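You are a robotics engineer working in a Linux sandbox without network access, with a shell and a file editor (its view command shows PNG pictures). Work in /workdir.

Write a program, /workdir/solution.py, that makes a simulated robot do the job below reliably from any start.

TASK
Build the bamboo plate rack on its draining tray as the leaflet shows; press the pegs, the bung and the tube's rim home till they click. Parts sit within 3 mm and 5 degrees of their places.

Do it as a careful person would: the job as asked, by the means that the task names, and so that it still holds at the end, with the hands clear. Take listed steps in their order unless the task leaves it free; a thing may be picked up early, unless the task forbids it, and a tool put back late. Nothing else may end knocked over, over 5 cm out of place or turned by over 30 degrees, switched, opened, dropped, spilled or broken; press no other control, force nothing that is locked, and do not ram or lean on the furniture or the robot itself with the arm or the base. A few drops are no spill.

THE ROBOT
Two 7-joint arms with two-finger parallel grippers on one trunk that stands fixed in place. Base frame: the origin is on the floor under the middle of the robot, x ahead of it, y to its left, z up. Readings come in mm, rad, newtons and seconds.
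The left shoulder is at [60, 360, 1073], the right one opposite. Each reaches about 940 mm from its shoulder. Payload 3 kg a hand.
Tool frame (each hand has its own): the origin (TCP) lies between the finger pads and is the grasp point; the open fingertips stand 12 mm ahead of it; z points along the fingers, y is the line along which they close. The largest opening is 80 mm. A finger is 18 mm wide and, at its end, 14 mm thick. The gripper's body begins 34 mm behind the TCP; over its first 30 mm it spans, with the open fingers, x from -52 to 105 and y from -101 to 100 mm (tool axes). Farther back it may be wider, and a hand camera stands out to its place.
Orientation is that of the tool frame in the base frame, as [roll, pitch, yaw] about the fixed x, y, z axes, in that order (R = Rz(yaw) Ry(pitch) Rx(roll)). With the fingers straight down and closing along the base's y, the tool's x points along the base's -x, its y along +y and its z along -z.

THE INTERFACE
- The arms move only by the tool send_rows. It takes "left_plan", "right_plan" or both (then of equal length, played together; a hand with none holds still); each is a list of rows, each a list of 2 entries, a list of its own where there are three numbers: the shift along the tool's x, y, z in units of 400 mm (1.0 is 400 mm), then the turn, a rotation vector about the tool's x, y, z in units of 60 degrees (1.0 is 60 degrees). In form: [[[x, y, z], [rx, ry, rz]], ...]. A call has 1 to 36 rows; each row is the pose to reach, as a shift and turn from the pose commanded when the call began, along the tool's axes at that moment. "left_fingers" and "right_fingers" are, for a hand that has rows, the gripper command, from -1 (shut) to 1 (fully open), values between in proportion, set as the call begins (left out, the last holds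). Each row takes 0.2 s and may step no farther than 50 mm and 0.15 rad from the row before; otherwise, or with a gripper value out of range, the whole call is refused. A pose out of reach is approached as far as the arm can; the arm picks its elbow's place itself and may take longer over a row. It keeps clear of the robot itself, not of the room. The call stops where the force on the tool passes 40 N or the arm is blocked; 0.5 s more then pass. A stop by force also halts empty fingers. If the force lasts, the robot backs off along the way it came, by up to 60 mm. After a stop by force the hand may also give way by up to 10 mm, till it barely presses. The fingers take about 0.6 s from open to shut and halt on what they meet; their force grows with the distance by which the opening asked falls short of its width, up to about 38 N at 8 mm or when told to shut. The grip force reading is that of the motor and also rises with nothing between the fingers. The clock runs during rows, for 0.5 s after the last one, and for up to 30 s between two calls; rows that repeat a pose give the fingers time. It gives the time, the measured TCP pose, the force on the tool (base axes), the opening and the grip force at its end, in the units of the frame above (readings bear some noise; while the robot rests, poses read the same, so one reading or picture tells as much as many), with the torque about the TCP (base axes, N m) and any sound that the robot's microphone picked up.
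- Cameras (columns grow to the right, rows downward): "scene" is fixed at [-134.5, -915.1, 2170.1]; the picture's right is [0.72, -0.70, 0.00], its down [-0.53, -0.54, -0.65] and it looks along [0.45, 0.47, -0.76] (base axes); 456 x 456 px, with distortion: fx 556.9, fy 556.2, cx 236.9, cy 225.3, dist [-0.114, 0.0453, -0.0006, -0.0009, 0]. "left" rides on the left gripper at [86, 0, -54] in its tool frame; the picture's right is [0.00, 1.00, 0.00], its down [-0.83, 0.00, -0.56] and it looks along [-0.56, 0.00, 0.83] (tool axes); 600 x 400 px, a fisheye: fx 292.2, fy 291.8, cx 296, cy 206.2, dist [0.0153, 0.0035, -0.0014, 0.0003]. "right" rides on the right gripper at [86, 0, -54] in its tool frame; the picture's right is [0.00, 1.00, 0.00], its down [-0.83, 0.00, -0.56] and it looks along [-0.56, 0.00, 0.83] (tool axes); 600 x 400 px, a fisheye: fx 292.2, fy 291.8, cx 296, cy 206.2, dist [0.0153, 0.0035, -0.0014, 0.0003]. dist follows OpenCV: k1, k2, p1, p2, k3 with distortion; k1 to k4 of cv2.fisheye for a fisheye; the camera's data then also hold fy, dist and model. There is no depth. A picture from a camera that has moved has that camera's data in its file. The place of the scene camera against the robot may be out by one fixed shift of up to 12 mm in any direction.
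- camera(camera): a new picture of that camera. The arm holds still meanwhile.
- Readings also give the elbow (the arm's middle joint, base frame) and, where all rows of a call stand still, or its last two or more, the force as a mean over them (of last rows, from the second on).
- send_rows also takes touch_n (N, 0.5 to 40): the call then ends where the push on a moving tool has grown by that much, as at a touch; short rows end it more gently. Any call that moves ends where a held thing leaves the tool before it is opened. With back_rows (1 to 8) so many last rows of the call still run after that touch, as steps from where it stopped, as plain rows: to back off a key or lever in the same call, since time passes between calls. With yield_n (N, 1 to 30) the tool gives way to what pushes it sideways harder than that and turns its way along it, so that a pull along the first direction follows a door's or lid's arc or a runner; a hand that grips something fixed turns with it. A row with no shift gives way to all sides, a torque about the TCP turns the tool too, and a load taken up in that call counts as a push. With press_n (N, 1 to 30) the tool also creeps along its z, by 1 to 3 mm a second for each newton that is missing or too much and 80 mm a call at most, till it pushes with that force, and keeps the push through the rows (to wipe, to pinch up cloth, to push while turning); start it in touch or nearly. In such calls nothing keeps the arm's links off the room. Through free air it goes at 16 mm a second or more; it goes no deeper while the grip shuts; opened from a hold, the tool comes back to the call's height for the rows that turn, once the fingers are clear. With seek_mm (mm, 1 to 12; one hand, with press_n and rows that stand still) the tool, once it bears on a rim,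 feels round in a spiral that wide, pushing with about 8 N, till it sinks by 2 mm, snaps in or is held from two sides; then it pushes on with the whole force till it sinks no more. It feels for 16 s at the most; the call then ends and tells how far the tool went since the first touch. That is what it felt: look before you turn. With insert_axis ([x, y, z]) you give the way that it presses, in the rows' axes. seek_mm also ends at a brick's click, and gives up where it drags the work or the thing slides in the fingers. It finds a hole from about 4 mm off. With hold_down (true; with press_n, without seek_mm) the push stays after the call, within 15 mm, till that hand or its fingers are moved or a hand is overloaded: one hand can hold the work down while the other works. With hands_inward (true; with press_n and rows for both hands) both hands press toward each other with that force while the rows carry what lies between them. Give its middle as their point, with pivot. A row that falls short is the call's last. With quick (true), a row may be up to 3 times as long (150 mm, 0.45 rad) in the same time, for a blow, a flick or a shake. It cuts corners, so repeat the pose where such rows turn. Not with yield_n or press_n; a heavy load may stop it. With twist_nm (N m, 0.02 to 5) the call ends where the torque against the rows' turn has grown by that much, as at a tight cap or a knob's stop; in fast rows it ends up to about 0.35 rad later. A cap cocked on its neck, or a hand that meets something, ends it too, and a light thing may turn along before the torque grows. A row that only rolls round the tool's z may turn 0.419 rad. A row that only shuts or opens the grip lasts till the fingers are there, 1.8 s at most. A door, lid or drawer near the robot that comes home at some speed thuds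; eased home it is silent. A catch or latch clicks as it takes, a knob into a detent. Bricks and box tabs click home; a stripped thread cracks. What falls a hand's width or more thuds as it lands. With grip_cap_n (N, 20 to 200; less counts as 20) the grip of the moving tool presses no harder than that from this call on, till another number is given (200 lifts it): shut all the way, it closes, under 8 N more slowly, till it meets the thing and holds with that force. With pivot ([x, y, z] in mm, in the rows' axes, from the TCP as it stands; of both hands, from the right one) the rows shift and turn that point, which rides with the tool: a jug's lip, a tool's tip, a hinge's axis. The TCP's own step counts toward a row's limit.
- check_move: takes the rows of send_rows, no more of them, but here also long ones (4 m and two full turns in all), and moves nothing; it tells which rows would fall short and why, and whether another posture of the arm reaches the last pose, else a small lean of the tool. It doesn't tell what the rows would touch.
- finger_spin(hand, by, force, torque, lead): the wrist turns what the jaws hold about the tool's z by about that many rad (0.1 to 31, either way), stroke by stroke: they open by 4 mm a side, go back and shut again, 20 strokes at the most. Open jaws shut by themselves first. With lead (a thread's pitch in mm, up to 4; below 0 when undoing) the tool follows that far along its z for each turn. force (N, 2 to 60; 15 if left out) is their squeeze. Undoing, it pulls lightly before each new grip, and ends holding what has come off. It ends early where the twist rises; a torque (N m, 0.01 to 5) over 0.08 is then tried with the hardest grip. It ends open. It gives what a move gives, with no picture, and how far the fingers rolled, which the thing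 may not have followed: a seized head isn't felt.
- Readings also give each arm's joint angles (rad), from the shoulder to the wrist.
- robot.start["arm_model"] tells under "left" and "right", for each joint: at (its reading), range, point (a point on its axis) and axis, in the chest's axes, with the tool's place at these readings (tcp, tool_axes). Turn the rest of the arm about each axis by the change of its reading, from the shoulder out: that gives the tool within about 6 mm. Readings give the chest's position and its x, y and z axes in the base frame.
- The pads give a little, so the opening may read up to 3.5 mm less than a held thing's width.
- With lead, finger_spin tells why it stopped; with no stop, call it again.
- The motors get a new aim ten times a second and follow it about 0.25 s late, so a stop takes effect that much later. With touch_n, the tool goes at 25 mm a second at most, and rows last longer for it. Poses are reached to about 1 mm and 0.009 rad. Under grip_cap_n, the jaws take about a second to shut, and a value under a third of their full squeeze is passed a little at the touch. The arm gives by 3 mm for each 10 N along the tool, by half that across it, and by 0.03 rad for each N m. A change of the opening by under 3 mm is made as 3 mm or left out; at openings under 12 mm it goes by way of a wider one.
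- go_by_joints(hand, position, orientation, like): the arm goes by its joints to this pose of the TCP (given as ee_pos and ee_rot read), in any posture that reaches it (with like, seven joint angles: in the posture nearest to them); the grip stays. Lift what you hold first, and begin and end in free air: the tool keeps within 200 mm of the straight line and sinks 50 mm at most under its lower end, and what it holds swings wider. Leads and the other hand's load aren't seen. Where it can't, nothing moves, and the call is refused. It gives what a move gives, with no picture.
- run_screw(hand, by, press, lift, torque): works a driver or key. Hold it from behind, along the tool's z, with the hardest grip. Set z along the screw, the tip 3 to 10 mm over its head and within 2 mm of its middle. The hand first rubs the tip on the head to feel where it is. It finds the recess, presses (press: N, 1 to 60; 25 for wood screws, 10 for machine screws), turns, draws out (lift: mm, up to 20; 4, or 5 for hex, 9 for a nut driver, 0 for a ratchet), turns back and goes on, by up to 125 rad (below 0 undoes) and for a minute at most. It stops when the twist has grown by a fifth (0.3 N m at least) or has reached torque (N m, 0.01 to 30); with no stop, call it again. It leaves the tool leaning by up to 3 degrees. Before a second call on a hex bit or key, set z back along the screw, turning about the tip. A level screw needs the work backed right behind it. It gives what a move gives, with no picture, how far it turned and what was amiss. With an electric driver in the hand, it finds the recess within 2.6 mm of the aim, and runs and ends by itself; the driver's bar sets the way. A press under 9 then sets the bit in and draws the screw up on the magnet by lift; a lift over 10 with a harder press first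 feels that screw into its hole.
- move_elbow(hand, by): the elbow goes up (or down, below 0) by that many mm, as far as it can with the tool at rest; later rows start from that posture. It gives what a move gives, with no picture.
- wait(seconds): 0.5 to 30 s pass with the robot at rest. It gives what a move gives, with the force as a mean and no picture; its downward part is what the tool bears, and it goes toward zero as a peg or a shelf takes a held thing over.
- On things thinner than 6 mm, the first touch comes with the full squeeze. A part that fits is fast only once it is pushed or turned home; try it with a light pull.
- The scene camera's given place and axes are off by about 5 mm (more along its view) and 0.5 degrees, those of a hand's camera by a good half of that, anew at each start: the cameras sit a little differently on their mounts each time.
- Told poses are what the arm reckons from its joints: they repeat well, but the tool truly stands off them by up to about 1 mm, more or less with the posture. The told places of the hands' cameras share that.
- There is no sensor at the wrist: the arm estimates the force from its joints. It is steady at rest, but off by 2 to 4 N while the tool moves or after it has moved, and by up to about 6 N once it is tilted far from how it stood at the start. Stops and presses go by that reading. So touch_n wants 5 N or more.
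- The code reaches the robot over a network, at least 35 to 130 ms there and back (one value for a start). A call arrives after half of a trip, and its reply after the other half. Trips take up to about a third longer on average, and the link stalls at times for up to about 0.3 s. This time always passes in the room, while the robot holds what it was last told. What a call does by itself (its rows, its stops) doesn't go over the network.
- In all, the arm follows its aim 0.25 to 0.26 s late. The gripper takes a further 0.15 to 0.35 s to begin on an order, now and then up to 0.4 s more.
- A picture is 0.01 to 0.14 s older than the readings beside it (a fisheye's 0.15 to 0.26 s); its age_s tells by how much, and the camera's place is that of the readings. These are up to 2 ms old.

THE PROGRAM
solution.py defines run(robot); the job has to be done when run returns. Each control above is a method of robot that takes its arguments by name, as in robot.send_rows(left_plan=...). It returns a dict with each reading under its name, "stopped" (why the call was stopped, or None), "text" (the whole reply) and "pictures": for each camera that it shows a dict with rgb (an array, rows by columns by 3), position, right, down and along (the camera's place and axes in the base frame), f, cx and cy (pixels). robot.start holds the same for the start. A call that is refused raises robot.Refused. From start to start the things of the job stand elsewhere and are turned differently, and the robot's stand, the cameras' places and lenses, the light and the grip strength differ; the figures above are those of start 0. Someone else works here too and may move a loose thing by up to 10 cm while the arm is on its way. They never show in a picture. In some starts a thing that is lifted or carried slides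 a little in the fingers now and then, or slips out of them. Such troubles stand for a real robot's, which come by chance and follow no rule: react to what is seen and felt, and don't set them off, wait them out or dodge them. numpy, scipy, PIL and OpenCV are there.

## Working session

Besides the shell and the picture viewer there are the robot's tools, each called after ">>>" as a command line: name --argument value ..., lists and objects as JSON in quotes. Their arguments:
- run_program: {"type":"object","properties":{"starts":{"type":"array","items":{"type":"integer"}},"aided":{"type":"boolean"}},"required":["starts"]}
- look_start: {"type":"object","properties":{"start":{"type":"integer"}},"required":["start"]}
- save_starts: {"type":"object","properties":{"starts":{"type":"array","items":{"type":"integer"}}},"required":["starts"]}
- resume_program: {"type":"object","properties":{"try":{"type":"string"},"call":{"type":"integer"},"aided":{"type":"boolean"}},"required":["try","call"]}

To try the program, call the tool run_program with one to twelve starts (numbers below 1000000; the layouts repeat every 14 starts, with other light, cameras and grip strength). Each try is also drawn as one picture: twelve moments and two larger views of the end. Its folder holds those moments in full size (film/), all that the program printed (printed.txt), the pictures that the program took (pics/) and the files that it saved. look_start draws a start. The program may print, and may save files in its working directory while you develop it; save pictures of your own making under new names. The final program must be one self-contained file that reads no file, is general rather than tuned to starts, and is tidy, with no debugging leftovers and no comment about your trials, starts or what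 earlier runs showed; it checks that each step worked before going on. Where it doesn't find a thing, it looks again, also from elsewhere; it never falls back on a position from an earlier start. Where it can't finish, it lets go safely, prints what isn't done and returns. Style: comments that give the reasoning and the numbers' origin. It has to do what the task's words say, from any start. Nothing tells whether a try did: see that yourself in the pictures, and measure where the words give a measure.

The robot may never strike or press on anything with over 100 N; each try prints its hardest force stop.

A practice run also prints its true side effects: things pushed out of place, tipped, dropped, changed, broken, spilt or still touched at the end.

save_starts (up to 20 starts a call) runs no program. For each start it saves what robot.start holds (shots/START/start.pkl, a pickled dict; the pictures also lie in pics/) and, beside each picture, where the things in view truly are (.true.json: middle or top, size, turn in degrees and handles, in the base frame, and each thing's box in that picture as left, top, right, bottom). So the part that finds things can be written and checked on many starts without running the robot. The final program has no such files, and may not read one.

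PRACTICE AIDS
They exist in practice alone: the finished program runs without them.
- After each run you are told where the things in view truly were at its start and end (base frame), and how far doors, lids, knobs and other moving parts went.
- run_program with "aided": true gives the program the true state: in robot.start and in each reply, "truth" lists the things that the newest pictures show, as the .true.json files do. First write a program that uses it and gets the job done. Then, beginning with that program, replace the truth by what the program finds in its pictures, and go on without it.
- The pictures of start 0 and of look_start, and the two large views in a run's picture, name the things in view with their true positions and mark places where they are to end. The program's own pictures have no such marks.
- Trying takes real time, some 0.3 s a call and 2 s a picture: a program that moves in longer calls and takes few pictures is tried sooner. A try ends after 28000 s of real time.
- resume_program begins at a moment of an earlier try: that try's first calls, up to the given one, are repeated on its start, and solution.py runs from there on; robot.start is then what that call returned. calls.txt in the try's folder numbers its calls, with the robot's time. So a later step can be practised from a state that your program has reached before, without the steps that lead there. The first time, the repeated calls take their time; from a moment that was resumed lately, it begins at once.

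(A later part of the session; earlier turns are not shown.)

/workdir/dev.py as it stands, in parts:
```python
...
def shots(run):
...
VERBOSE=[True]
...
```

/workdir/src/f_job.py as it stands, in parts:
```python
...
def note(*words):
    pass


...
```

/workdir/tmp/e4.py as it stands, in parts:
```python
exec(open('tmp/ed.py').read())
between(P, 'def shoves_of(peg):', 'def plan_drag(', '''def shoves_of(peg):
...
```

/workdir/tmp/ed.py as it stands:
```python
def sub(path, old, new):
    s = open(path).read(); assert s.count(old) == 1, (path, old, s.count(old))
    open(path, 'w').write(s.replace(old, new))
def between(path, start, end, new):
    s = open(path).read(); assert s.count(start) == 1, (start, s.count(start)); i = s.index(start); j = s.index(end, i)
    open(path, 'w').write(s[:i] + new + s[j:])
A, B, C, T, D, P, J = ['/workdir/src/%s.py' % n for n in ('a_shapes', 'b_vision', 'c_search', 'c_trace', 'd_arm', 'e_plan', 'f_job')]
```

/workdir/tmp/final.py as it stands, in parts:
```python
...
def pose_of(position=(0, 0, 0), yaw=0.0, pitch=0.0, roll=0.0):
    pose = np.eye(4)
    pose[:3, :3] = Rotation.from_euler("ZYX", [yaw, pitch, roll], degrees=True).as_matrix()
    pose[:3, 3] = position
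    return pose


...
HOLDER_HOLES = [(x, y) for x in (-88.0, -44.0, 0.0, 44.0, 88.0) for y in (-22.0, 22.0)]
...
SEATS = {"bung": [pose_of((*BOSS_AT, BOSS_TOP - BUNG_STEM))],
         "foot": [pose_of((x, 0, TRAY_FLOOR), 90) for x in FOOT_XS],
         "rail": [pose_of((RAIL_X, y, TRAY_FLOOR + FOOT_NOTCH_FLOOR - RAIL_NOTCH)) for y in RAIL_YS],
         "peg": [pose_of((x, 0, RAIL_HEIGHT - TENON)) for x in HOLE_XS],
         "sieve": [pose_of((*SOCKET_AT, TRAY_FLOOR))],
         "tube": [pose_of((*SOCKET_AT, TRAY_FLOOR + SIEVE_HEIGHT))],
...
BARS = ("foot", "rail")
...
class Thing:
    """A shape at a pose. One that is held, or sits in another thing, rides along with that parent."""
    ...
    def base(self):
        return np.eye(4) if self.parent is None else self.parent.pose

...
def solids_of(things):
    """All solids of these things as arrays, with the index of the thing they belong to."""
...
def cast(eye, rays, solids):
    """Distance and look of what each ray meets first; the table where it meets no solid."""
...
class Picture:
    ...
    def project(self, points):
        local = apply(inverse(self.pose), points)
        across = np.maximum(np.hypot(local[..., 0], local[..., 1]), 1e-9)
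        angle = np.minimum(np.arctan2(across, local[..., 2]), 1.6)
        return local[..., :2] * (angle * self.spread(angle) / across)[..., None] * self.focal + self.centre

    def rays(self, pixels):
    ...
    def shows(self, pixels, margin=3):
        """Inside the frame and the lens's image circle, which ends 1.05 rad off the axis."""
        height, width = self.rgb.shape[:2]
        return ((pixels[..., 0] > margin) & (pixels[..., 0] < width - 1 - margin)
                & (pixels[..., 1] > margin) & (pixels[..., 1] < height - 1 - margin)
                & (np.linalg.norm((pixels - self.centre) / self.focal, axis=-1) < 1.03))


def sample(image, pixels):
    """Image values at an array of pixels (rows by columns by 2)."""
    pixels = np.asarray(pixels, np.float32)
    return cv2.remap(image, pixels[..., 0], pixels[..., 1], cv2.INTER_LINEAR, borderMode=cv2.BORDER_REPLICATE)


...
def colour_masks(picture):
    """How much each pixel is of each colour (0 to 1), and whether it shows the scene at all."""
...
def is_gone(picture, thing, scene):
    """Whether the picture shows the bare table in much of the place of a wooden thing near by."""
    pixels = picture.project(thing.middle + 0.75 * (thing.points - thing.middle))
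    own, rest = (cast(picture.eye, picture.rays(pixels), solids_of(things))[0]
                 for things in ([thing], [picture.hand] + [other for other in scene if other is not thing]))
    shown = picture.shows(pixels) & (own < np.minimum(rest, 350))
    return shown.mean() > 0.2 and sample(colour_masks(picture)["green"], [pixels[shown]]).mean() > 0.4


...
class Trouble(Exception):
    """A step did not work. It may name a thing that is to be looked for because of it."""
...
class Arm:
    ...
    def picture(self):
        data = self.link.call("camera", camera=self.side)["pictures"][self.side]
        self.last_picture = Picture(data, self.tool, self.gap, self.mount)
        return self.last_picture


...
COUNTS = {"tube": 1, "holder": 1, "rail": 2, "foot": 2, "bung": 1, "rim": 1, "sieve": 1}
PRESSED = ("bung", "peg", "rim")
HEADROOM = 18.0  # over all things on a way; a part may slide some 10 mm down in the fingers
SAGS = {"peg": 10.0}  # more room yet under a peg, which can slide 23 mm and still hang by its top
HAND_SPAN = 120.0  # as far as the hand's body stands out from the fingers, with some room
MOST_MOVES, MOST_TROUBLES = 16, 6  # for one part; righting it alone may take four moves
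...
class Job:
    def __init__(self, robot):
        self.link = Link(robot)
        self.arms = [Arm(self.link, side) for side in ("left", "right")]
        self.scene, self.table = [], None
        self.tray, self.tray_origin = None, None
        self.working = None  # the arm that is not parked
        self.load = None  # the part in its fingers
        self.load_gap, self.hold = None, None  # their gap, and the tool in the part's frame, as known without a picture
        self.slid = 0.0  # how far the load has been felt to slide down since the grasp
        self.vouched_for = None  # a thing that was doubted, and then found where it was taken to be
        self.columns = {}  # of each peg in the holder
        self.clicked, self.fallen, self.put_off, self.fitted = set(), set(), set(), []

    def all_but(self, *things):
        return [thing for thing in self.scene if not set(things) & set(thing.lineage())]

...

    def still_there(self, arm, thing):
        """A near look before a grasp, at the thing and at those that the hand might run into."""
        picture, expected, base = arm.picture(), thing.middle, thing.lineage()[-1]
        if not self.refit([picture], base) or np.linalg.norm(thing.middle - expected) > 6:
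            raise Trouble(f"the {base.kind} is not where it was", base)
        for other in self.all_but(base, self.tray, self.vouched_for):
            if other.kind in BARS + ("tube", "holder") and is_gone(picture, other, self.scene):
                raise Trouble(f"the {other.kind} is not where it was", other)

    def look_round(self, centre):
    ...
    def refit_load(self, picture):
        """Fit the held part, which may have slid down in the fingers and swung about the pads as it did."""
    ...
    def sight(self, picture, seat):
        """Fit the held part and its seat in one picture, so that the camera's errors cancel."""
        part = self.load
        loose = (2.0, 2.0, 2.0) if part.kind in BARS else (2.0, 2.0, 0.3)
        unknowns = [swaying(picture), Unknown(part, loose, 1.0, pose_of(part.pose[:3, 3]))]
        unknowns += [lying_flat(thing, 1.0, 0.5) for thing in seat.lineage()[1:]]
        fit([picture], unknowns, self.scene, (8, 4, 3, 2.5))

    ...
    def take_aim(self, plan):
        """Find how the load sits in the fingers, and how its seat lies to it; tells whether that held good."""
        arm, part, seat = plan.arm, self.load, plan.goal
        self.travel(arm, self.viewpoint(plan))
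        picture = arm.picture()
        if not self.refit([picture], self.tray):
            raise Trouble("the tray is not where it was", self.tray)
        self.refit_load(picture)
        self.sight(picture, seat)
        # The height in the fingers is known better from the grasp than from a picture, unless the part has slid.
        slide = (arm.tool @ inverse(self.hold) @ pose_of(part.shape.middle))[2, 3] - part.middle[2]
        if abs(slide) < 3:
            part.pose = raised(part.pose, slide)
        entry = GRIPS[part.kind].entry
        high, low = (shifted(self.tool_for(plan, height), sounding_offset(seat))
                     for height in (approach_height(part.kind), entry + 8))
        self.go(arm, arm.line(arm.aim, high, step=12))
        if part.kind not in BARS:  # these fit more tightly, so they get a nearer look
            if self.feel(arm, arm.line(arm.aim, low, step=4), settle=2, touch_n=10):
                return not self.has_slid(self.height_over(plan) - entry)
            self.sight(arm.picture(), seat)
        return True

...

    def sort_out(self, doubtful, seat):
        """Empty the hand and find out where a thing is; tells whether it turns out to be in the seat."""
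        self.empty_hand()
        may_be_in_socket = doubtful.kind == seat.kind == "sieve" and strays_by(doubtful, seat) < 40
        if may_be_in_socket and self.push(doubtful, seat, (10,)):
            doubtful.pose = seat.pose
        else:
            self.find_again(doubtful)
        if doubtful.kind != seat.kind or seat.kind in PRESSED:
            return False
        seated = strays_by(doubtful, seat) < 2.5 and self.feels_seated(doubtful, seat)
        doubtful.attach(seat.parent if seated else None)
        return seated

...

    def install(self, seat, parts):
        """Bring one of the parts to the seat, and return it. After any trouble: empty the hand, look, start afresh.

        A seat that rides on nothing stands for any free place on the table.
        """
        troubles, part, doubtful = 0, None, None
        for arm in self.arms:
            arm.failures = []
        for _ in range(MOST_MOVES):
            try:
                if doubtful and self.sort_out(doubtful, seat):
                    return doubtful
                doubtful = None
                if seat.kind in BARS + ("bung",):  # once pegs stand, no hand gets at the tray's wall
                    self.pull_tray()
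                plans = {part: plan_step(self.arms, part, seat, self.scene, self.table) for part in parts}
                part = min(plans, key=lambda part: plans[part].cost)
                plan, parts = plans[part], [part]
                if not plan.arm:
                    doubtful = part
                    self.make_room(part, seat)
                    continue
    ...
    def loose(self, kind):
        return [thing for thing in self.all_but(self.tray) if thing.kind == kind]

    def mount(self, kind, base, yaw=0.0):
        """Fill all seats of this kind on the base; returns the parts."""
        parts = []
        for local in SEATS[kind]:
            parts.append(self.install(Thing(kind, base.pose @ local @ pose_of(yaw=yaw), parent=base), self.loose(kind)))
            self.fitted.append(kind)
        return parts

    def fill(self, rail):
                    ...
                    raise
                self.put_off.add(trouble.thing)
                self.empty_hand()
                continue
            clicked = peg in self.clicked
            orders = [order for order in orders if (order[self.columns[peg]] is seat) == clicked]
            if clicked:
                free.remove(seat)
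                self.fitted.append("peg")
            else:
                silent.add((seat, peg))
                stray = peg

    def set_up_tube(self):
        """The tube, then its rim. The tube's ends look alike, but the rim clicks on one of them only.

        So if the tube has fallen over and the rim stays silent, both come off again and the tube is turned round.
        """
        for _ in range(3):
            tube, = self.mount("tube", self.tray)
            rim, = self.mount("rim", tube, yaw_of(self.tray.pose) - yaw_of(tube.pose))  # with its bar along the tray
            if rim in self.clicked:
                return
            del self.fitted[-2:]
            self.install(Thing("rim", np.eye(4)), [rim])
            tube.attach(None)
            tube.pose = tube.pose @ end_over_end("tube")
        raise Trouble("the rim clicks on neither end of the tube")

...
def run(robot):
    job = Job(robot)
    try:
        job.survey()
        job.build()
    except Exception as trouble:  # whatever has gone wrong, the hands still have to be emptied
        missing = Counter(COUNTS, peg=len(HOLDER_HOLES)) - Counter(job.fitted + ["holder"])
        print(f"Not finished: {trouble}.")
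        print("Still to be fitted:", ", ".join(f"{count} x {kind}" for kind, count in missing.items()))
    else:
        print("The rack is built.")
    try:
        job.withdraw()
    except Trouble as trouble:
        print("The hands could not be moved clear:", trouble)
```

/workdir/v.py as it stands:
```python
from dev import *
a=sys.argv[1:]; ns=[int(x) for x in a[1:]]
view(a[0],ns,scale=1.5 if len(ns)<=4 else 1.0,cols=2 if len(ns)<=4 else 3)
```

View /workdir/tmp/a.png

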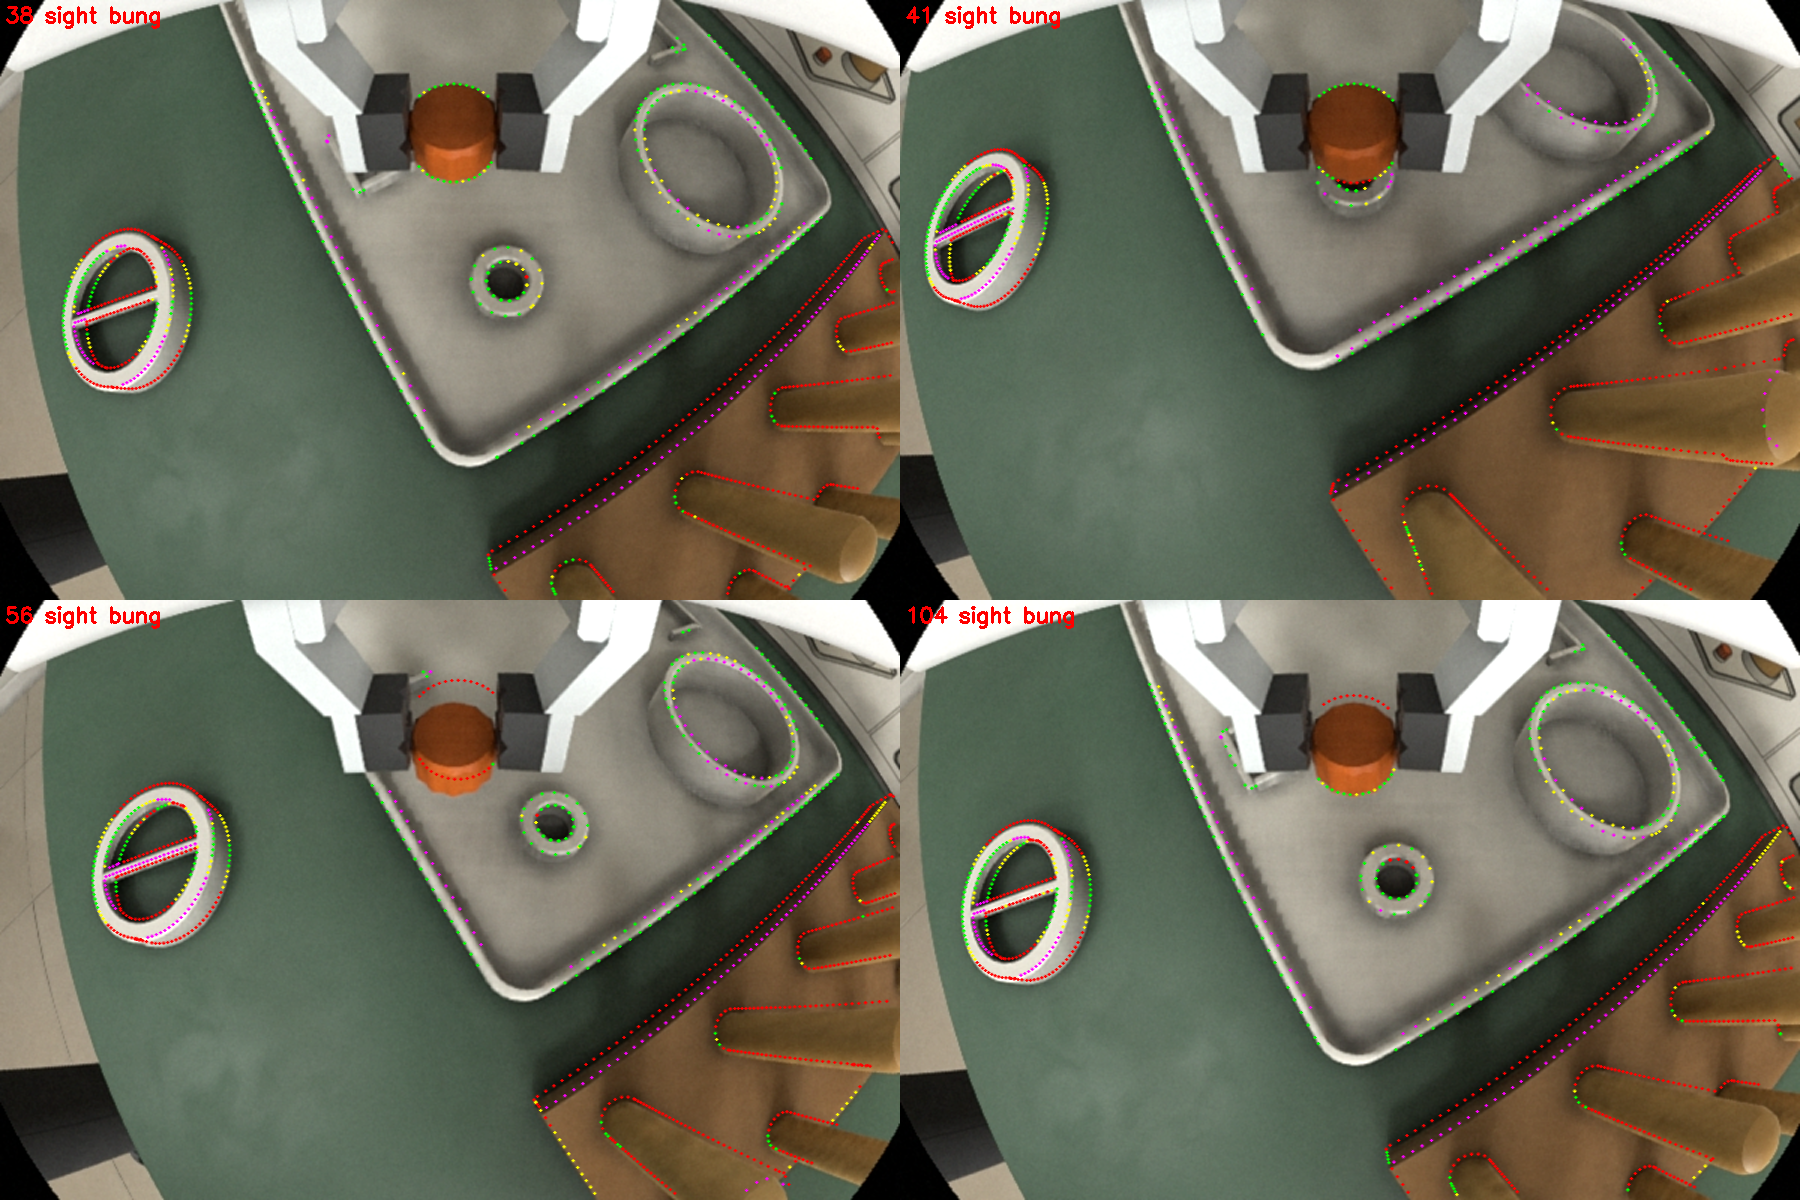

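```bash
cd /workdir; awk '/#22[4-9] |#2[3-7][0-9] /' runs/059_start148/log.txt | cut -c1-200 | sed -n 1,48p; ./py v.py 059_start148 224 241 253 289
```

```text
   #225 t445.7 send l n13 {'fingers': -1.0} p[829.  167.3 806.9] F[-1.6 -0.3  1.9] q3=0.21 gap0.0 
   #226 t450.3 send l n20 {'touch_n': 8} p[828.8 167.4 783.2] F[-0.3 -0.2  3.5] q3=0.20 gap0.0 
   #227 t452.1 send l n8 {'touch_n': 8} p[829.3 167.3 783.2] F[-1.2  0.3  3.3] q3=0.20 gap0.0 stopped in row 6 (left hand): TOUCH
   #228 t453.4 send l n4  p[829.  167.7 828.2] F[-2.1  0.1  1.8] q3=0.23 gap0.0 
   #229 t456.7 send l n13 {'fingers': -1.0} p[699.7 172.6 803.9] F[-1.1 -0.3 -0.4] q3=0.36 gap0.0 
   #230 t461.2 send l n20 {'touch_n': 8} p[700.2 172.8 780.8] F[-1.   0.4  0.6] q3=0.35 gap0.0 
   #231 t462.7 send l n7 {'touch_n': 8} p[700.3 172.8 780.8] F[-0.8  0.2  0. ] q3=0.35 gap0.0 stopped in row 4 (left hand): TOUCH
   #232 t464.0 send l n4  p[700.2 173.1 825.3] F[-1.3 -0.8  0.3] q3=0.39 gap0.0 
   #233 t468.8 send l n20 {'fingers': -0.05} p[759.1 243.1 889.9] F[-1.8  0.2  1. ] q3=0.06 gap38.0 
   #234 t472.4 send l n15 {'fingers': -0.05} p[788.2 278.9 804.4] F[-1.6 -0.5  1.5] q3=-0.14 gap38.0 
   #236 t473.5 send l n2  p[788.5 281.1 791.9] F[-1.7  0.1  1.2] q3=-0.14 gap38.0 
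   #237 t475.7 send l n8 {'touch_n': 10} p[788.4 281.6 759.7] F[0.7 0.6 1.4] q3=-0.13 gap38.0 
   #238 t477.8 send l n5 {'fingers': -1.0} p[788.4 281.6 759.8] F[0.3 0.5 1.4] q3=-0.13 gap19.5 
   #239 t482.8 send l n20  p[677.2  64.1 800.2] F[-0.9  0.7  0.2] q3=-0.12 gap19.0 
   #240 t484.5 send l n6  p[694.1   9.4 792.5] F[-1.4  0.7 -1.3] q3=-0.11 gap19.0 
   #242 t486.5 send l n3  p[695.2 -20.4 805.4] F[-1.6 -0.3  0.1] q3=-0.11 gap19.0 
   #243 t488.7 send l n8 {'touch_n': 12} p[695.  -20.6 784.4] F[-2.   0.8  0. ] q3=-0.11 gap19.0 
   #244 t490.4 send l n12 {'touch_n': 7} p[695.2 -20.9 783.7] F[-2.4  1.3  0.8] q3=-0.11 gap19.0 stopped in row 6 (left hand): TOUCH
   #245 t491.5 send l n3 {'touch_n': 12} p[694.  -20.4 784.4] F[-1.9  1.1  0.5] q3=-0.10 gap19.0 
   #246 t494.4 send l n12 {'touch_n': 7} p[695.7 -19.9 778.1] F[-1.2  0.4  1.6] q3=-0.11 gap19.0 stopped in row 11 (left hand): TOUCH
   #247 t495.7 send l n4 {'touch_n': 12} p[694.7 -21.7 783.7] F[-1.8  2.1  0.5] q3=-0.11 gap19.0 
   #248 t497.8 send l n12 {'touch_n': 7} p[695.8 -22.6 783.2] F[-1.6  1.9  0.8] q3=-0.10 gap19.0 stopped in row 7 (left hand): TOUCH
   #249 t498.9 send l n3 {'touch_n': 12} p[695.9 -18.8 783.8] F[-2.1  0.5  0.7] q3=-0.11 gap19.0 
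   #250 t501.8 send l n12 {'touch_n': 7} p[695.9 -19.9 777.5] F[-2.5  0.5  1.4] q3=-0.10 gap19.0 stopped in row 12 (left hand): TOUCH
   #251 t503.8 send l n5 {'fingers': -0.05} p[695.9 -19.9 777.5] F[-2.2  0.2  1.2] q3=-0.10 gap38.0 
   #252 t505.1 send l n4  p[695.5 -19.5 822.7] F[-0.6  0.4 -0.7] q3=-0.11 gap38.0 
   #254 t510.6 send l n20 {'fingers': -1.0} p[697.9 -18.7 804. ] F[-1.1 -0.7  0.2] q3=0.23 gap0.0 
   #255 t515.2 send l n20 {'touch_n': 8} p[697.7 -18.7 781.7] F[-1.6 -0.8  2.7] q3=0.23 gap0.0 
   #256 t516.7 send l n7 {'touch_n': 8} p[698.5 -19.  781.8] F[-0.1 -0.4  2. ] q3=0.23 gap0.0 stopped in row 5 (left hand): TOUCH
   #257 t518.1 send l n4  p[696.9 -18.9 826.3] F[-1.6 -0.2  1. ] q3=0.24 gap0.0 
   #258 t522.7 send l n20 {'fingers': -1.0} p[824.2 -24.4 890.8] F[-1.7 -1.   0.4] q3=0.39 gap0.0 
   #259 t524.7 send l n7 {'fingers': -1.0} p[824.6 -24.2 807.9] F[-1.5  1.1  3.2] q3=0.31 gap0.0 
   #260 t529.2 send l n20 {'touch_n': 8} p[825.4 -23.7 789.5] F[-4.3  2.7  9.9] q3=0.30 gap0.0 
   #261 t530.4 send l n8 {'touch_n': 8} p[823.9 -23.8 789.3] F[-2.3  0.1  2.3] q3=0.30 gap0.0 stopped in row 3 (left hand): TOUCH
   #262 t545.5 send l n4 {'seek_mm': 4, 'press_n': 8} p[819.7 -26.6 783.4] F[-3.1  1.1  3.9] q3=0.30 gap0.0 the left went: [-3.9, -2.6, -5.6] | stopped in row 4 (left hand): SANK
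   #263 t547.2 send l n8 {'touch_n': 8} p[820.1 -26.6 783.5] F[-2.5  1.6  3.3] q3=0.30 gap0.0 stopped in row 6 (left hand): TOUCH
   #264 t548.5 send l n4  p[820.9 -26.6 828.5] F[-1.  -1.1  2.1] q3=0.32 gap0.0 
   #265 t553.6 send l n20 {'fingers': 0.05} p[783.3 166.3 890.6] F[-0.4  0.4  1.8] q3=0.22 gap41.9 
   #266 t558.2 send l n20 {'fingers': 0.05} p[742.4 373.7 802.8] F[-1.2 -1.6  0.7] q3=-0.10 gap41.9 
   #267 t559.0 send l n1 {'fingers': 0.05} p[742.4 373.7 802.8] F[-1.2 -1.3  0.6] q3=-0.10 gap41.9 
   #269 t560.0 send l n2  p[741.5 376.9 789. ] F[-1.3 -0.3  0.5] q3=-0.10 gap41.9 
   #270 t562.2 send l n8 {'touch_n': 10} p[741.6 377.4 758. ] F[-2.3  1.2  1. ] q3=-0.09 gap41.9 
   #271 t564.2 send l n5 {'fingers': -1.0} p[741.6 377.1 758. ] F[-2.5  2.2  1.7] q3=-0.09 gap21.8 
   #272 t569.1 send l n20  p[771.8 119.4 825.5] F[-0.8  1.1 -0.1] q3=0.23 gap21.8 
   #273 t570.3 send l n3  p[771.2 119.6 809.4] F[-0.6 -0.6 -0.3] q3=0.23 gap21.8 
   #275 t575.9 send l n20  p[735.  320.2 782.1] F[-1.5  0.6 -0.3] q3=-0.07 gap21.8 
   #277 t579.0 send l n19 {'touch_n': 6} p[734.3 318.5 760.6] F[-1.8  2.6  0.3] q3=-0.07 gap21.8 stopped in row 12 (left hand): TOUCH
   #278 t581.0 send l n5 {'fingers': 0.04} p[734.3 318.5 760.7] F[-1.5  2.5 -0.2] q3=-0.07 gap41.9 
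```

View /workdir/tmp/a.png

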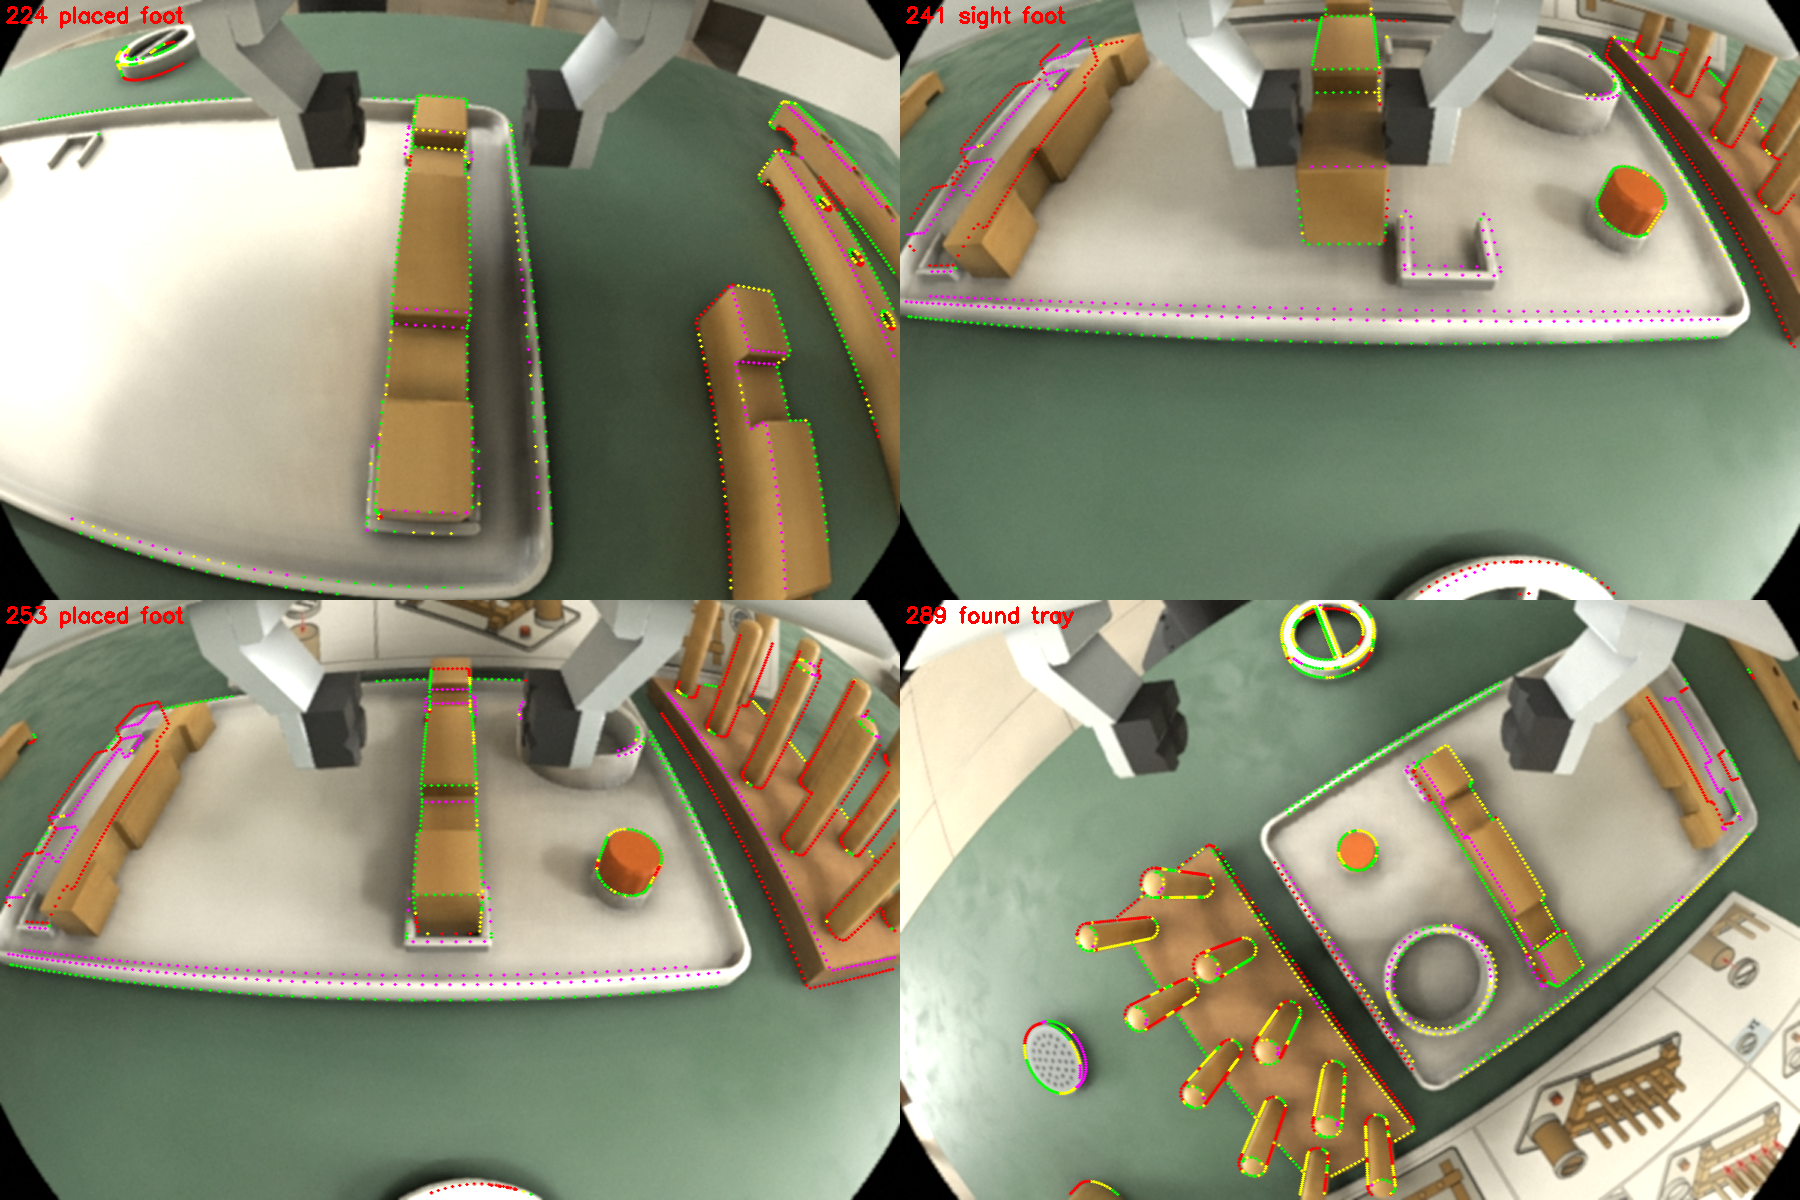

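```bash
cd /workdir; sed -n 1,75p dev.py | grep -n "def shots" -A22; grep -n "def colour_masks" -A22 src/c_search.py; grep -n "def agreement" -A22 src/b_vision.py
```

```text
48:def shots(run):
49-    out=[]
50-    files=sorted(glob.glob(f'/workdir/runs/{run}*/shots.pkl')); folder=os.path.dirname(files[0])
51-    cams=[int(l.split()[0]) for l in open(folder+'/calls.txt') if l.strip().endswith('camera')]
52-    pngs=sorted([f for f in glob.glob(folder+'/pics/*.png') if '/000_' not in f],key=lambda f:int(os.path.basename(f).split('_')[0]))
53-    names=dict(zip(cams[::-1],pngs[::-1]))
54-    for s in pickle.load(open(files[0],'rb')):
55-        f=names[s['number']]
56-        m=Mount(); m.local=s['mount']; p=Picture(geo.load(f),s['tool'],s['gap'],m); p.sway.local=s['sway']; p.name=f
57-        scene=[Thing(k,pose) for k,pose,_ in s['scene']]
58-        for t,(k,pose,par) in zip(scene,s['scene']):
59-            t.held=isinstance(par,str)
60-            if isinstance(par,int): t.attach(scene[par])
61-        p.scene=scene; p.what=s['what']; p.kind=s['kind']; p.number=s['number']; out.append(p)
62-    return out
63-def view(run,numbers,scale=1.5,cols=2,gain=1.3):
64-    ps={p.number:p for p in shots(run)}; ims=[]
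65-    for n in numbers:
66-        p=ps[n]; im=draw(p,[t for t in p.scene if t.kind!='leaflet'],scale=scale,gain=gain)
67-        cv2.putText(im,f'{n} {p.what} {p.kind}',(5,22),0,0.7,(0,0,255),2); ims.append(im)
68-    montage(ims,cols)
69-class FakeLink:
70-    def __init__(s):
15:def colour_masks(picture):
16-    """How much each pixel is of each colour (0 to 1), and whether it shows the scene at all."""
17-    if picture.masks is None:
18-        rows, columns = np.indices(picture.rgb.shape[:2])[:, ::4, ::4]
19-        pixels = np.stack([columns, rows], axis=-1).reshape(-1, 2).astype(float)
20-        rays = picture.rays(pixels)
21-        free = picture.shows(pixels) & np.isinf(cast(picture.eye, rays, solids_of([picture.hand]))[0])
22-        free = ndimage.binary_erosion(free.reshape(rows.shape), border_value=1)
23-        # The table is the least red of what lies in the middle of the work area.
24-        ground = picture.eye + rays * ((TABLE_Z - picture.eye[2]) / np.minimum(rays[:, 2:], -1e-3))
25-        central = (np.abs(ground[:, 0] - 760) < 220) & (np.abs(ground[:, 1]) < 600)
26-        looks = cv2.GaussianBlur(picture.looks, (0, 0), 3)[::4, ::4][free & central.reshape(rows.shape)]
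27-        table = np.median(looks[looks[:, 1] < np.percentile(looks[:, 1], 35)], axis=0)
28-        bright, red, yellow = (picture.looks - table).transpose(2, 0, 1)
29-        warm = ramp(red, 0.15, 0.32) * ramp(red + yellow, 0.25, 0.45)
30-        orange = ramp(red, 0.62, 0.8) * ramp(bright, -0.7, -0.4)
31-        pale = ramp(red - yellow, 0.12, 0.28) * ramp(red + yellow, 0.4, 0.25)
32-        picture.masks = dict(wood=warm * (1 - orange), orange=orange, grey=pale, white=pale * ramp(bright, 0.25, 0.6),
33-                             green=ramp(red, 0.17, 0.09),
34-                             seen=cv2.resize(free.astype(np.float32), picture.rgb.shape[1::-1]))
35-    return picture.masks
36-
37-
267:def agreement(pictures, thing, scene, within=1.3, plain_only=True):
268-    """The share of the edges of a thing, and of all that sits in it, found in their places; and how many there are."""
269-    hits = total = 0.0
270-    riders = [other for other in scene if thing in other.lineage()[1:]]
271-    for picture, part in itertools.product(pictures, [thing] + riders):
272-        edges = find_edges(picture, expected_edges(picture, part, scene), within + 1.5)
273-        weight = edges["weight"] * (edges["plain"] | (not plain_only))
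274-        hits += np.sum(weight * (edges["found"] & (np.abs(edges["offset"]) < within)))
275-        total += np.sum(weight)
276-    return hits / max(total, 1e-6), total
277-
278-
279-def doubt(picture, unknown, scene, point):
280-    """How unsure (mm) a fit to this picture would leave the level place of a point that rides on an unknown."""
281-    owner, matrix = unknown.owner, np.diag(unknown.sigma ** -2.0)
282-    for thing in (thing for thing in scene if owner in thing.lineage()):
283-        edges = expected_edges(picture, thing, scene)
284-        points = apply(thing.pose, edges["points"])
285-        normals = edge_planes(picture, points, points - picture.eye, edges["tangents"] @ thing.pose[:3, :3].T)
286-        slopes = unknown.slopes(points, normals, owner.base)
287-        matrix += slopes.T @ (slopes * (SHARED * edges["weight"] * edges["plain"])[:, None])
288-    level = unknown.slopes(np.array([point, point]), np.eye(3)[:2], owner.base)
289-    return np.sqrt(np.trace(level @ np.linalg.solve(matrix, level.T)))
```

```bash
cd /workdir; cat > tmp/t_gone.py <<'EOF'
from dev import *
VERBOSE[0]=False
def bare(picture,thing,scene):
    pixels = picture.project(thing.middle + 0.75 * (thing.points - thing.middle))
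    own, rest = (cast(picture.eye, picture.rays(pixels), solids_of(things))[0]
                 for things in ([thing], [picture.hand] + [other for other in scene if other is not thing]))
    shown = picture.shows(pixels) & (own < np.minimum(rest, 350))
    m=colour_masks(picture)
    return (shown.mean(),)+tuple(sample(m[k],[pixels[shown]]).mean() if shown.any() else 0 for k in ('green','grey','wood'))
rows=[]
for run in sys.argv[1:]:
    seen=set()
    for p in shots(run)[::-1]:
        if p.what not in('sight','placed') or p.number in seen: continue
        seen.add(p.number)
        if p.kind=='peg' and p.number%3: continue
        for t in p.scene:
            if t.kind in BARS+('tube',) and t.parent is not None:
                s=bare(p,t,p.scene)
                if s[0]>0.12: rows.append((run,p.number,p.kind,t.kind,*np.round(s,2)))
rows.sort(key=lambda r:r[-1])
print(len(rows))
for r in rows[:int(os.environ.get('N',14))]: print(*r)
EOF
N=22 ./py tmp/t_gone.py 059_start148; (./py tmp/t_gone.py $(cd runs; ls -d 059_start1{39,4[0-7],49,50}) > tmp/r1.txt &) ; ./py tmp/t_gone.py $(cd runs; ls -d 057_start1{28,29,30,3[2-8]}); sleep 20; cat tmp/r1.txt
```

```text
23
059_start148 335 rail foot 0.3 0.98 0.0 0.0
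059_start148 315 rail foot 0.32 0.72 0.02 0.0
059_start148 299 rail foot 0.35 0.82 0.01 0.0
059_start148 445 rail foot 0.64 0.17 0.43 0.01
059_start148 421 rail foot 0.67 0.22 0.4 0.01
059_start148 401 rail foot 0.66 0.11 0.47 0.01
059_start148 385 rail foot 0.67 0.13 0.47 0.01
059_start148 253 foot foot 0.96 0.0 0.83 0.15
059_start148 241 foot foot 0.96 0.02 0.71 0.26
059_start148 660 rail foot 0.57 0.15 0.0 0.38
059_start148 660 rail rail 0.88 0.01 0.0 0.41
059_start148 636 rail foot 0.15 0.08 0.0 0.51
059_start148 652 rail foot 0.14 0.05 0.0 0.55
059_start148 720 rail foot 0.7 0.0 0.01 0.96
059_start148 700 rail foot 0.7 0.0 0.01 0.96
059_start148 684 rail foot 0.7 0.0 0.01 0.96
059_start148 744 rail foot 0.7 0.0 0.01 0.97
059_start148 563 rail foot 0.71 0.0 0.0 0.99
059_start148 539 rail foot 0.71 0.0 0.0 0.99
059_start148 519 rail foot 0.7 0.0 0.0 0.99
059_start148 503 rail foot 0.71 0.0 0.0 0.99
059_start148 253 foot foot 1.0 0.0 0.0 1.0
669
057_start137 98 foot foot 1.0 0.01 0.0 0.32
057_start135 86 foot foot 0.64 0.0 0.0 0.43
057_start137 98 foot foot 0.61 0.0 0.0 0.55
057_start137 396 rim tube 0.47 0.0 0.33 0.57
057_start137 92 foot foot 0.76 0.0 0.0 0.58
057_start132 76 foot foot 1.0 0.0 0.0 0.66
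057_start133 449 rim tube 0.63 0.0 0.23 0.67
057_start135 375 tube tube 0.79 0.0 0.22 0.72
057_start134 401 rim tube 0.7 0.01 0.1 0.74
057_start138 72 foot foot 1.0 0.0 0.0 0.75
057_start136 409 rim tube 0.71 0.0 0.17 0.79
057_start138 94 foot foot 1.0 0.0 0.13 0.81
057_start129 422 tube tube 0.97 0.0 0.15 0.82
057_start133 440 tube tube 0.97 0.0 0.13 0.83
738
059_start141 85 foot foot 0.91 0.01 0.0 0.43
059_start149 101 foot foot 0.64 0.0 0.0 0.47
059_start145 84 foot foot 1.0 0.0 0.0 0.59
059_start150 91 foot foot 0.95 0.0 0.0 0.61
059_start146 76 foot foot 1.0 0.0 0.0 0.63
059_start145 78 foot foot 0.78 0.0 0.0 0.64
059_start145 398 rim tube 0.55 0.0 0.29 0.67
059_start147 472 rim tube 0.64 0.0 0.25 0.68
059_start140 78 foot foot 0.66 0.0 0.0 0.69
059_start141 91 foot foot 0.81 0.0 0.0 0.7
059_start145 84 foot foot 0.68 0.0 0.0 0.7
059_start141 397 rim tube 0.65 0.0 0.24 0.71
059_start150 408 rim tube 0.73 0.0 0.17 0.78
059_start145 108 rail foot 0.35 0.0 0.15 0.8
```

```bash
cd /workdir; cat > tmp/e5.py <<'EOF'
exec(open('tmp/ed.py').read())
sub(C, '"""Whether the picture shows the bare table in much of the place of a wooden thing near by."""', '"""Whether the picture shows the bare table or tray in much of the place of a wooden thing near by."""')
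sub(C, '''    shown = picture.shows(pixels) & (own < np.minimum(rest, 350))
    return shown.mean() > 0.2 and sample(colour_masks(picture)["green"], [pixels[shown]]).mean() > 0.4
''', '''    shown, masks = picture.shows(pixels) & (own < np.minimum(rest, 350)), colour_masks(picture)
    bare = masks["green"] + masks["grey"] * (thing.parent is not None)  # the sieve in the tube makes up to 0.33 of it
    return shown.mean() > 0.2 and sample(bare, [pixels[shown]]).mean() > 0.42
''')
sub(J, '''SAGS = {"peg": 10.0}  # more room yet under a peg, which can slide 23 mm and still hang by its top
''', '''# More room yet under a peg, which can slide 23 mm and still hang by its top, and a bar, which swings as it slides.
SAGS = {"peg": 10.0, "foot": 10.0, "rail": 10.0}
''')
sub(J, '''        self.clicked, self.fallen, self.put_off, self.fitted = set(), set(), set(), []
''', '''        self.fitted = {}  # the part in each seat, in the order of the work
        self.clicked, self.fallen, self.put_off = set(), set(), set()
''')
sub(J, '''    def still_there(self, arm, thing):
''', '''    def check_others(self, picture, thing):
        """Make sure that no other large thing in view has been moved, or knocked out of its seat."""
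        for other in self.all_but(thing):
            if (other.kind in BARS + ("tube", "holder") and other is not self.vouched_for
                    and is_gone(picture, other, self.scene)):
                raise Trouble(f"the {other.kind} is not where it was", other)

    def still_there(self, arm, thing):
''')
sub(J, '''        for other in self.all_but(base, self.tray, self.vouched_for):
            if other.kind in BARS + ("tube", "holder") and is_gone(picture, other, self.scene):
                raise Trouble(f"the {other.kind} is not where it was", other)
''', '''        self.check_others(picture, base)
''')
sub(J, '''        self.refit_load(picture)
        self.sight(picture, seat)
''', '''        self.refit_load(picture)
        self.check_others(picture, part)
        self.sight(picture, seat)
''')
sub(J, '''    def sort_out(self, doubtful, seat):
        """Empty the hand and find out where a thing is; tells whether it turns out to be in the seat."""
''', '''    def sort_out(self, doubtful, seat, parts):
        """Empty the hand and find out where a thing is; tells whether it is one of the parts, and in the seat."""
''')
sub(J, "        if doubtful.kind != seat.kind or seat.kind in PRESSED:", "        if doubtful not in parts or seat.kind in PRESSED or not seat.parent:")
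sub(J, '''    def install(self, seat, parts):
''', '''    def mend(self, seat):
        """Put back the parts that have been knocked out of the seats that come before this one."""
        for earlier in itertools.takewhile(lambda other: other is not seat, self.fitted if seat.parent else ()):
            if self.fitted[earlier].parent is None:
                note("MEND", earlier.kind)
                self.install(earlier, [self.fitted[earlier]])

    def install(self, seat, parts):
''')
sub(J, '''self.sort_out(doubtful, seat):
                    return doubtful
                doubtful = None
''', '''self.sort_out(doubtful, seat, parts):
                    return doubtful
                doubtful = None
                self.mend(seat)
''')
sub(J, '''        parts = []
        for local in SEATS[kind]:
            parts.append(self.install(Thing(kind, base.pose @ local @ pose_of(yaw=yaw), parent=base), self.loose(kind)))
            self.fitted.append(kind)
        return parts
''', '''        seats = [Thing(kind, base.pose @ local @ pose_of(yaw=yaw), parent=base) for local in SEATS[kind]]
        for seat in seats:
            self.fitted[seat] = self.install(seat, self.loose(kind))
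        return [self.fitted[seat] for seat in seats]
''')
sub(J, '''                self.fitted.append("peg")
''', '''                self.fitted[seat] = peg
''')
sub(J, '''            del self.fitted[-2:]
''', '''            self.fitted = {seat: part for seat, part in self.fitted.items() if part not in (tube, rim)}
''')
sub(J, '''        missing = Counter(COUNTS, peg=len(HOLDER_HOLES)) - Counter(job.fitted + ["holder"])
''', '''        missing = Counter(COUNTS, holder=-1, peg=len(HOLDER_HOLES))
        missing -= Counter(part.kind for part in job.fitted.values() if part.parent)
''')
EOF
python3 tmp/e5.py; sed -i 's/^rows.sort.*/rows.sort(key=lambda r:-r[-2]-r[-3])/' tmp/t_gone.py; python3 - <<'EOF'
s=open('/workdir/tmp/t_gone.py').read()
s=s.replace("if p.what not in('sight','placed') or","if p.what not in('sight','refit') or").replace("if t.kind in BARS+('tube',) and t.parent is not None:","if t.kind in BARS+('tube','holder') and not t.held and (p.what=='sight' or t.parent is not None):").replace("s[0]>0.12","s[0]>0.2").replace("rows.append((run,p.number,","rows.append((run,p.number,p.what,t.parent is not None,")
open('/workdir/tmp/t_gone.py','w').write(s)
EOF
(./py tmp/t_gone.py $(cd runs; ls -d 059_start1{39,4[0-7],49,50}) > tmp/r1.txt &) ; ./py tmp/t_gone.py $(cd runs; ls -d 057_start1{28,29,30,3[2-8]}); sleep 30; cat tmp/r1.txt
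```

```text
948
057_start137 396 sight True rim tube 0.47 0.0 0.33 0.57
057_start133 449 sight True rim tube 0.63 0.0 0.23 0.67
057_start135 375 refit True tray tube 0.8 0.0 0.22 0.73
057_start136 409 sight True rim tube 0.71 0.0 0.17 0.79
057_start129 422 refit True tray tube 0.97 0.0 0.15 0.82
057_start133 452 sight True rim tube 0.56 0.0 0.13 0.84
057_start133 440 refit True tray tube 0.97 0.0 0.13 0.83
057_start138 94 refit True tray foot 1.0 0.0 0.13 0.81
057_start134 401 sight True rim tube 0.7 0.01 0.1 0.74
057_start138 581 sight True rim tube 0.71 0.0 0.11 0.85
057_start132 487 sight True rim tube 0.8 0.0 0.1 0.86
057_start128 120 refit True tray foot 0.46 0.0 0.09 0.89
057_start138 584 sight True rim tube 0.56 0.0 0.09 0.88
057_start133 396 sight True peg foot 0.24 0.0 0.08 0.91
1049
059_start144 180 sight False rail tube 0.32 0.31 0.04 0.62
059_start145 398 sight True rim tube 0.55 0.0 0.29 0.67
059_start147 472 sight True rim tube 0.64 0.0 0.25 0.68
059_start141 397 sight True rim tube 0.65 0.0 0.24 0.71
059_start150 408 sight True rim tube 0.73 0.0 0.17 0.78
059_start145 108 refit True tray foot 0.34 0.0 0.15 0.81
059_start143 409 refit True tray tube 0.97 0.0 0.1 0.87
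059_start150 399 refit True tray tube 0.98 0.0 0.1 0.88
059_start146 544 sight True rim tube 0.57 0.0 0.09 0.88
059_start140 393 refit True tray tube 0.97 0.0 0.08 0.89
059_start141 400 sight True rim tube 0.58 0.0 0.08 0.89
059_start146 516 refit True tray tube 0.97 0.0 0.08 0.89
059_start139 399 sight True rim tube 0.98 0.0 0.07 0.9
059_start146 541 sight True rim tube 0.74 0.0 0.07 0.88
```

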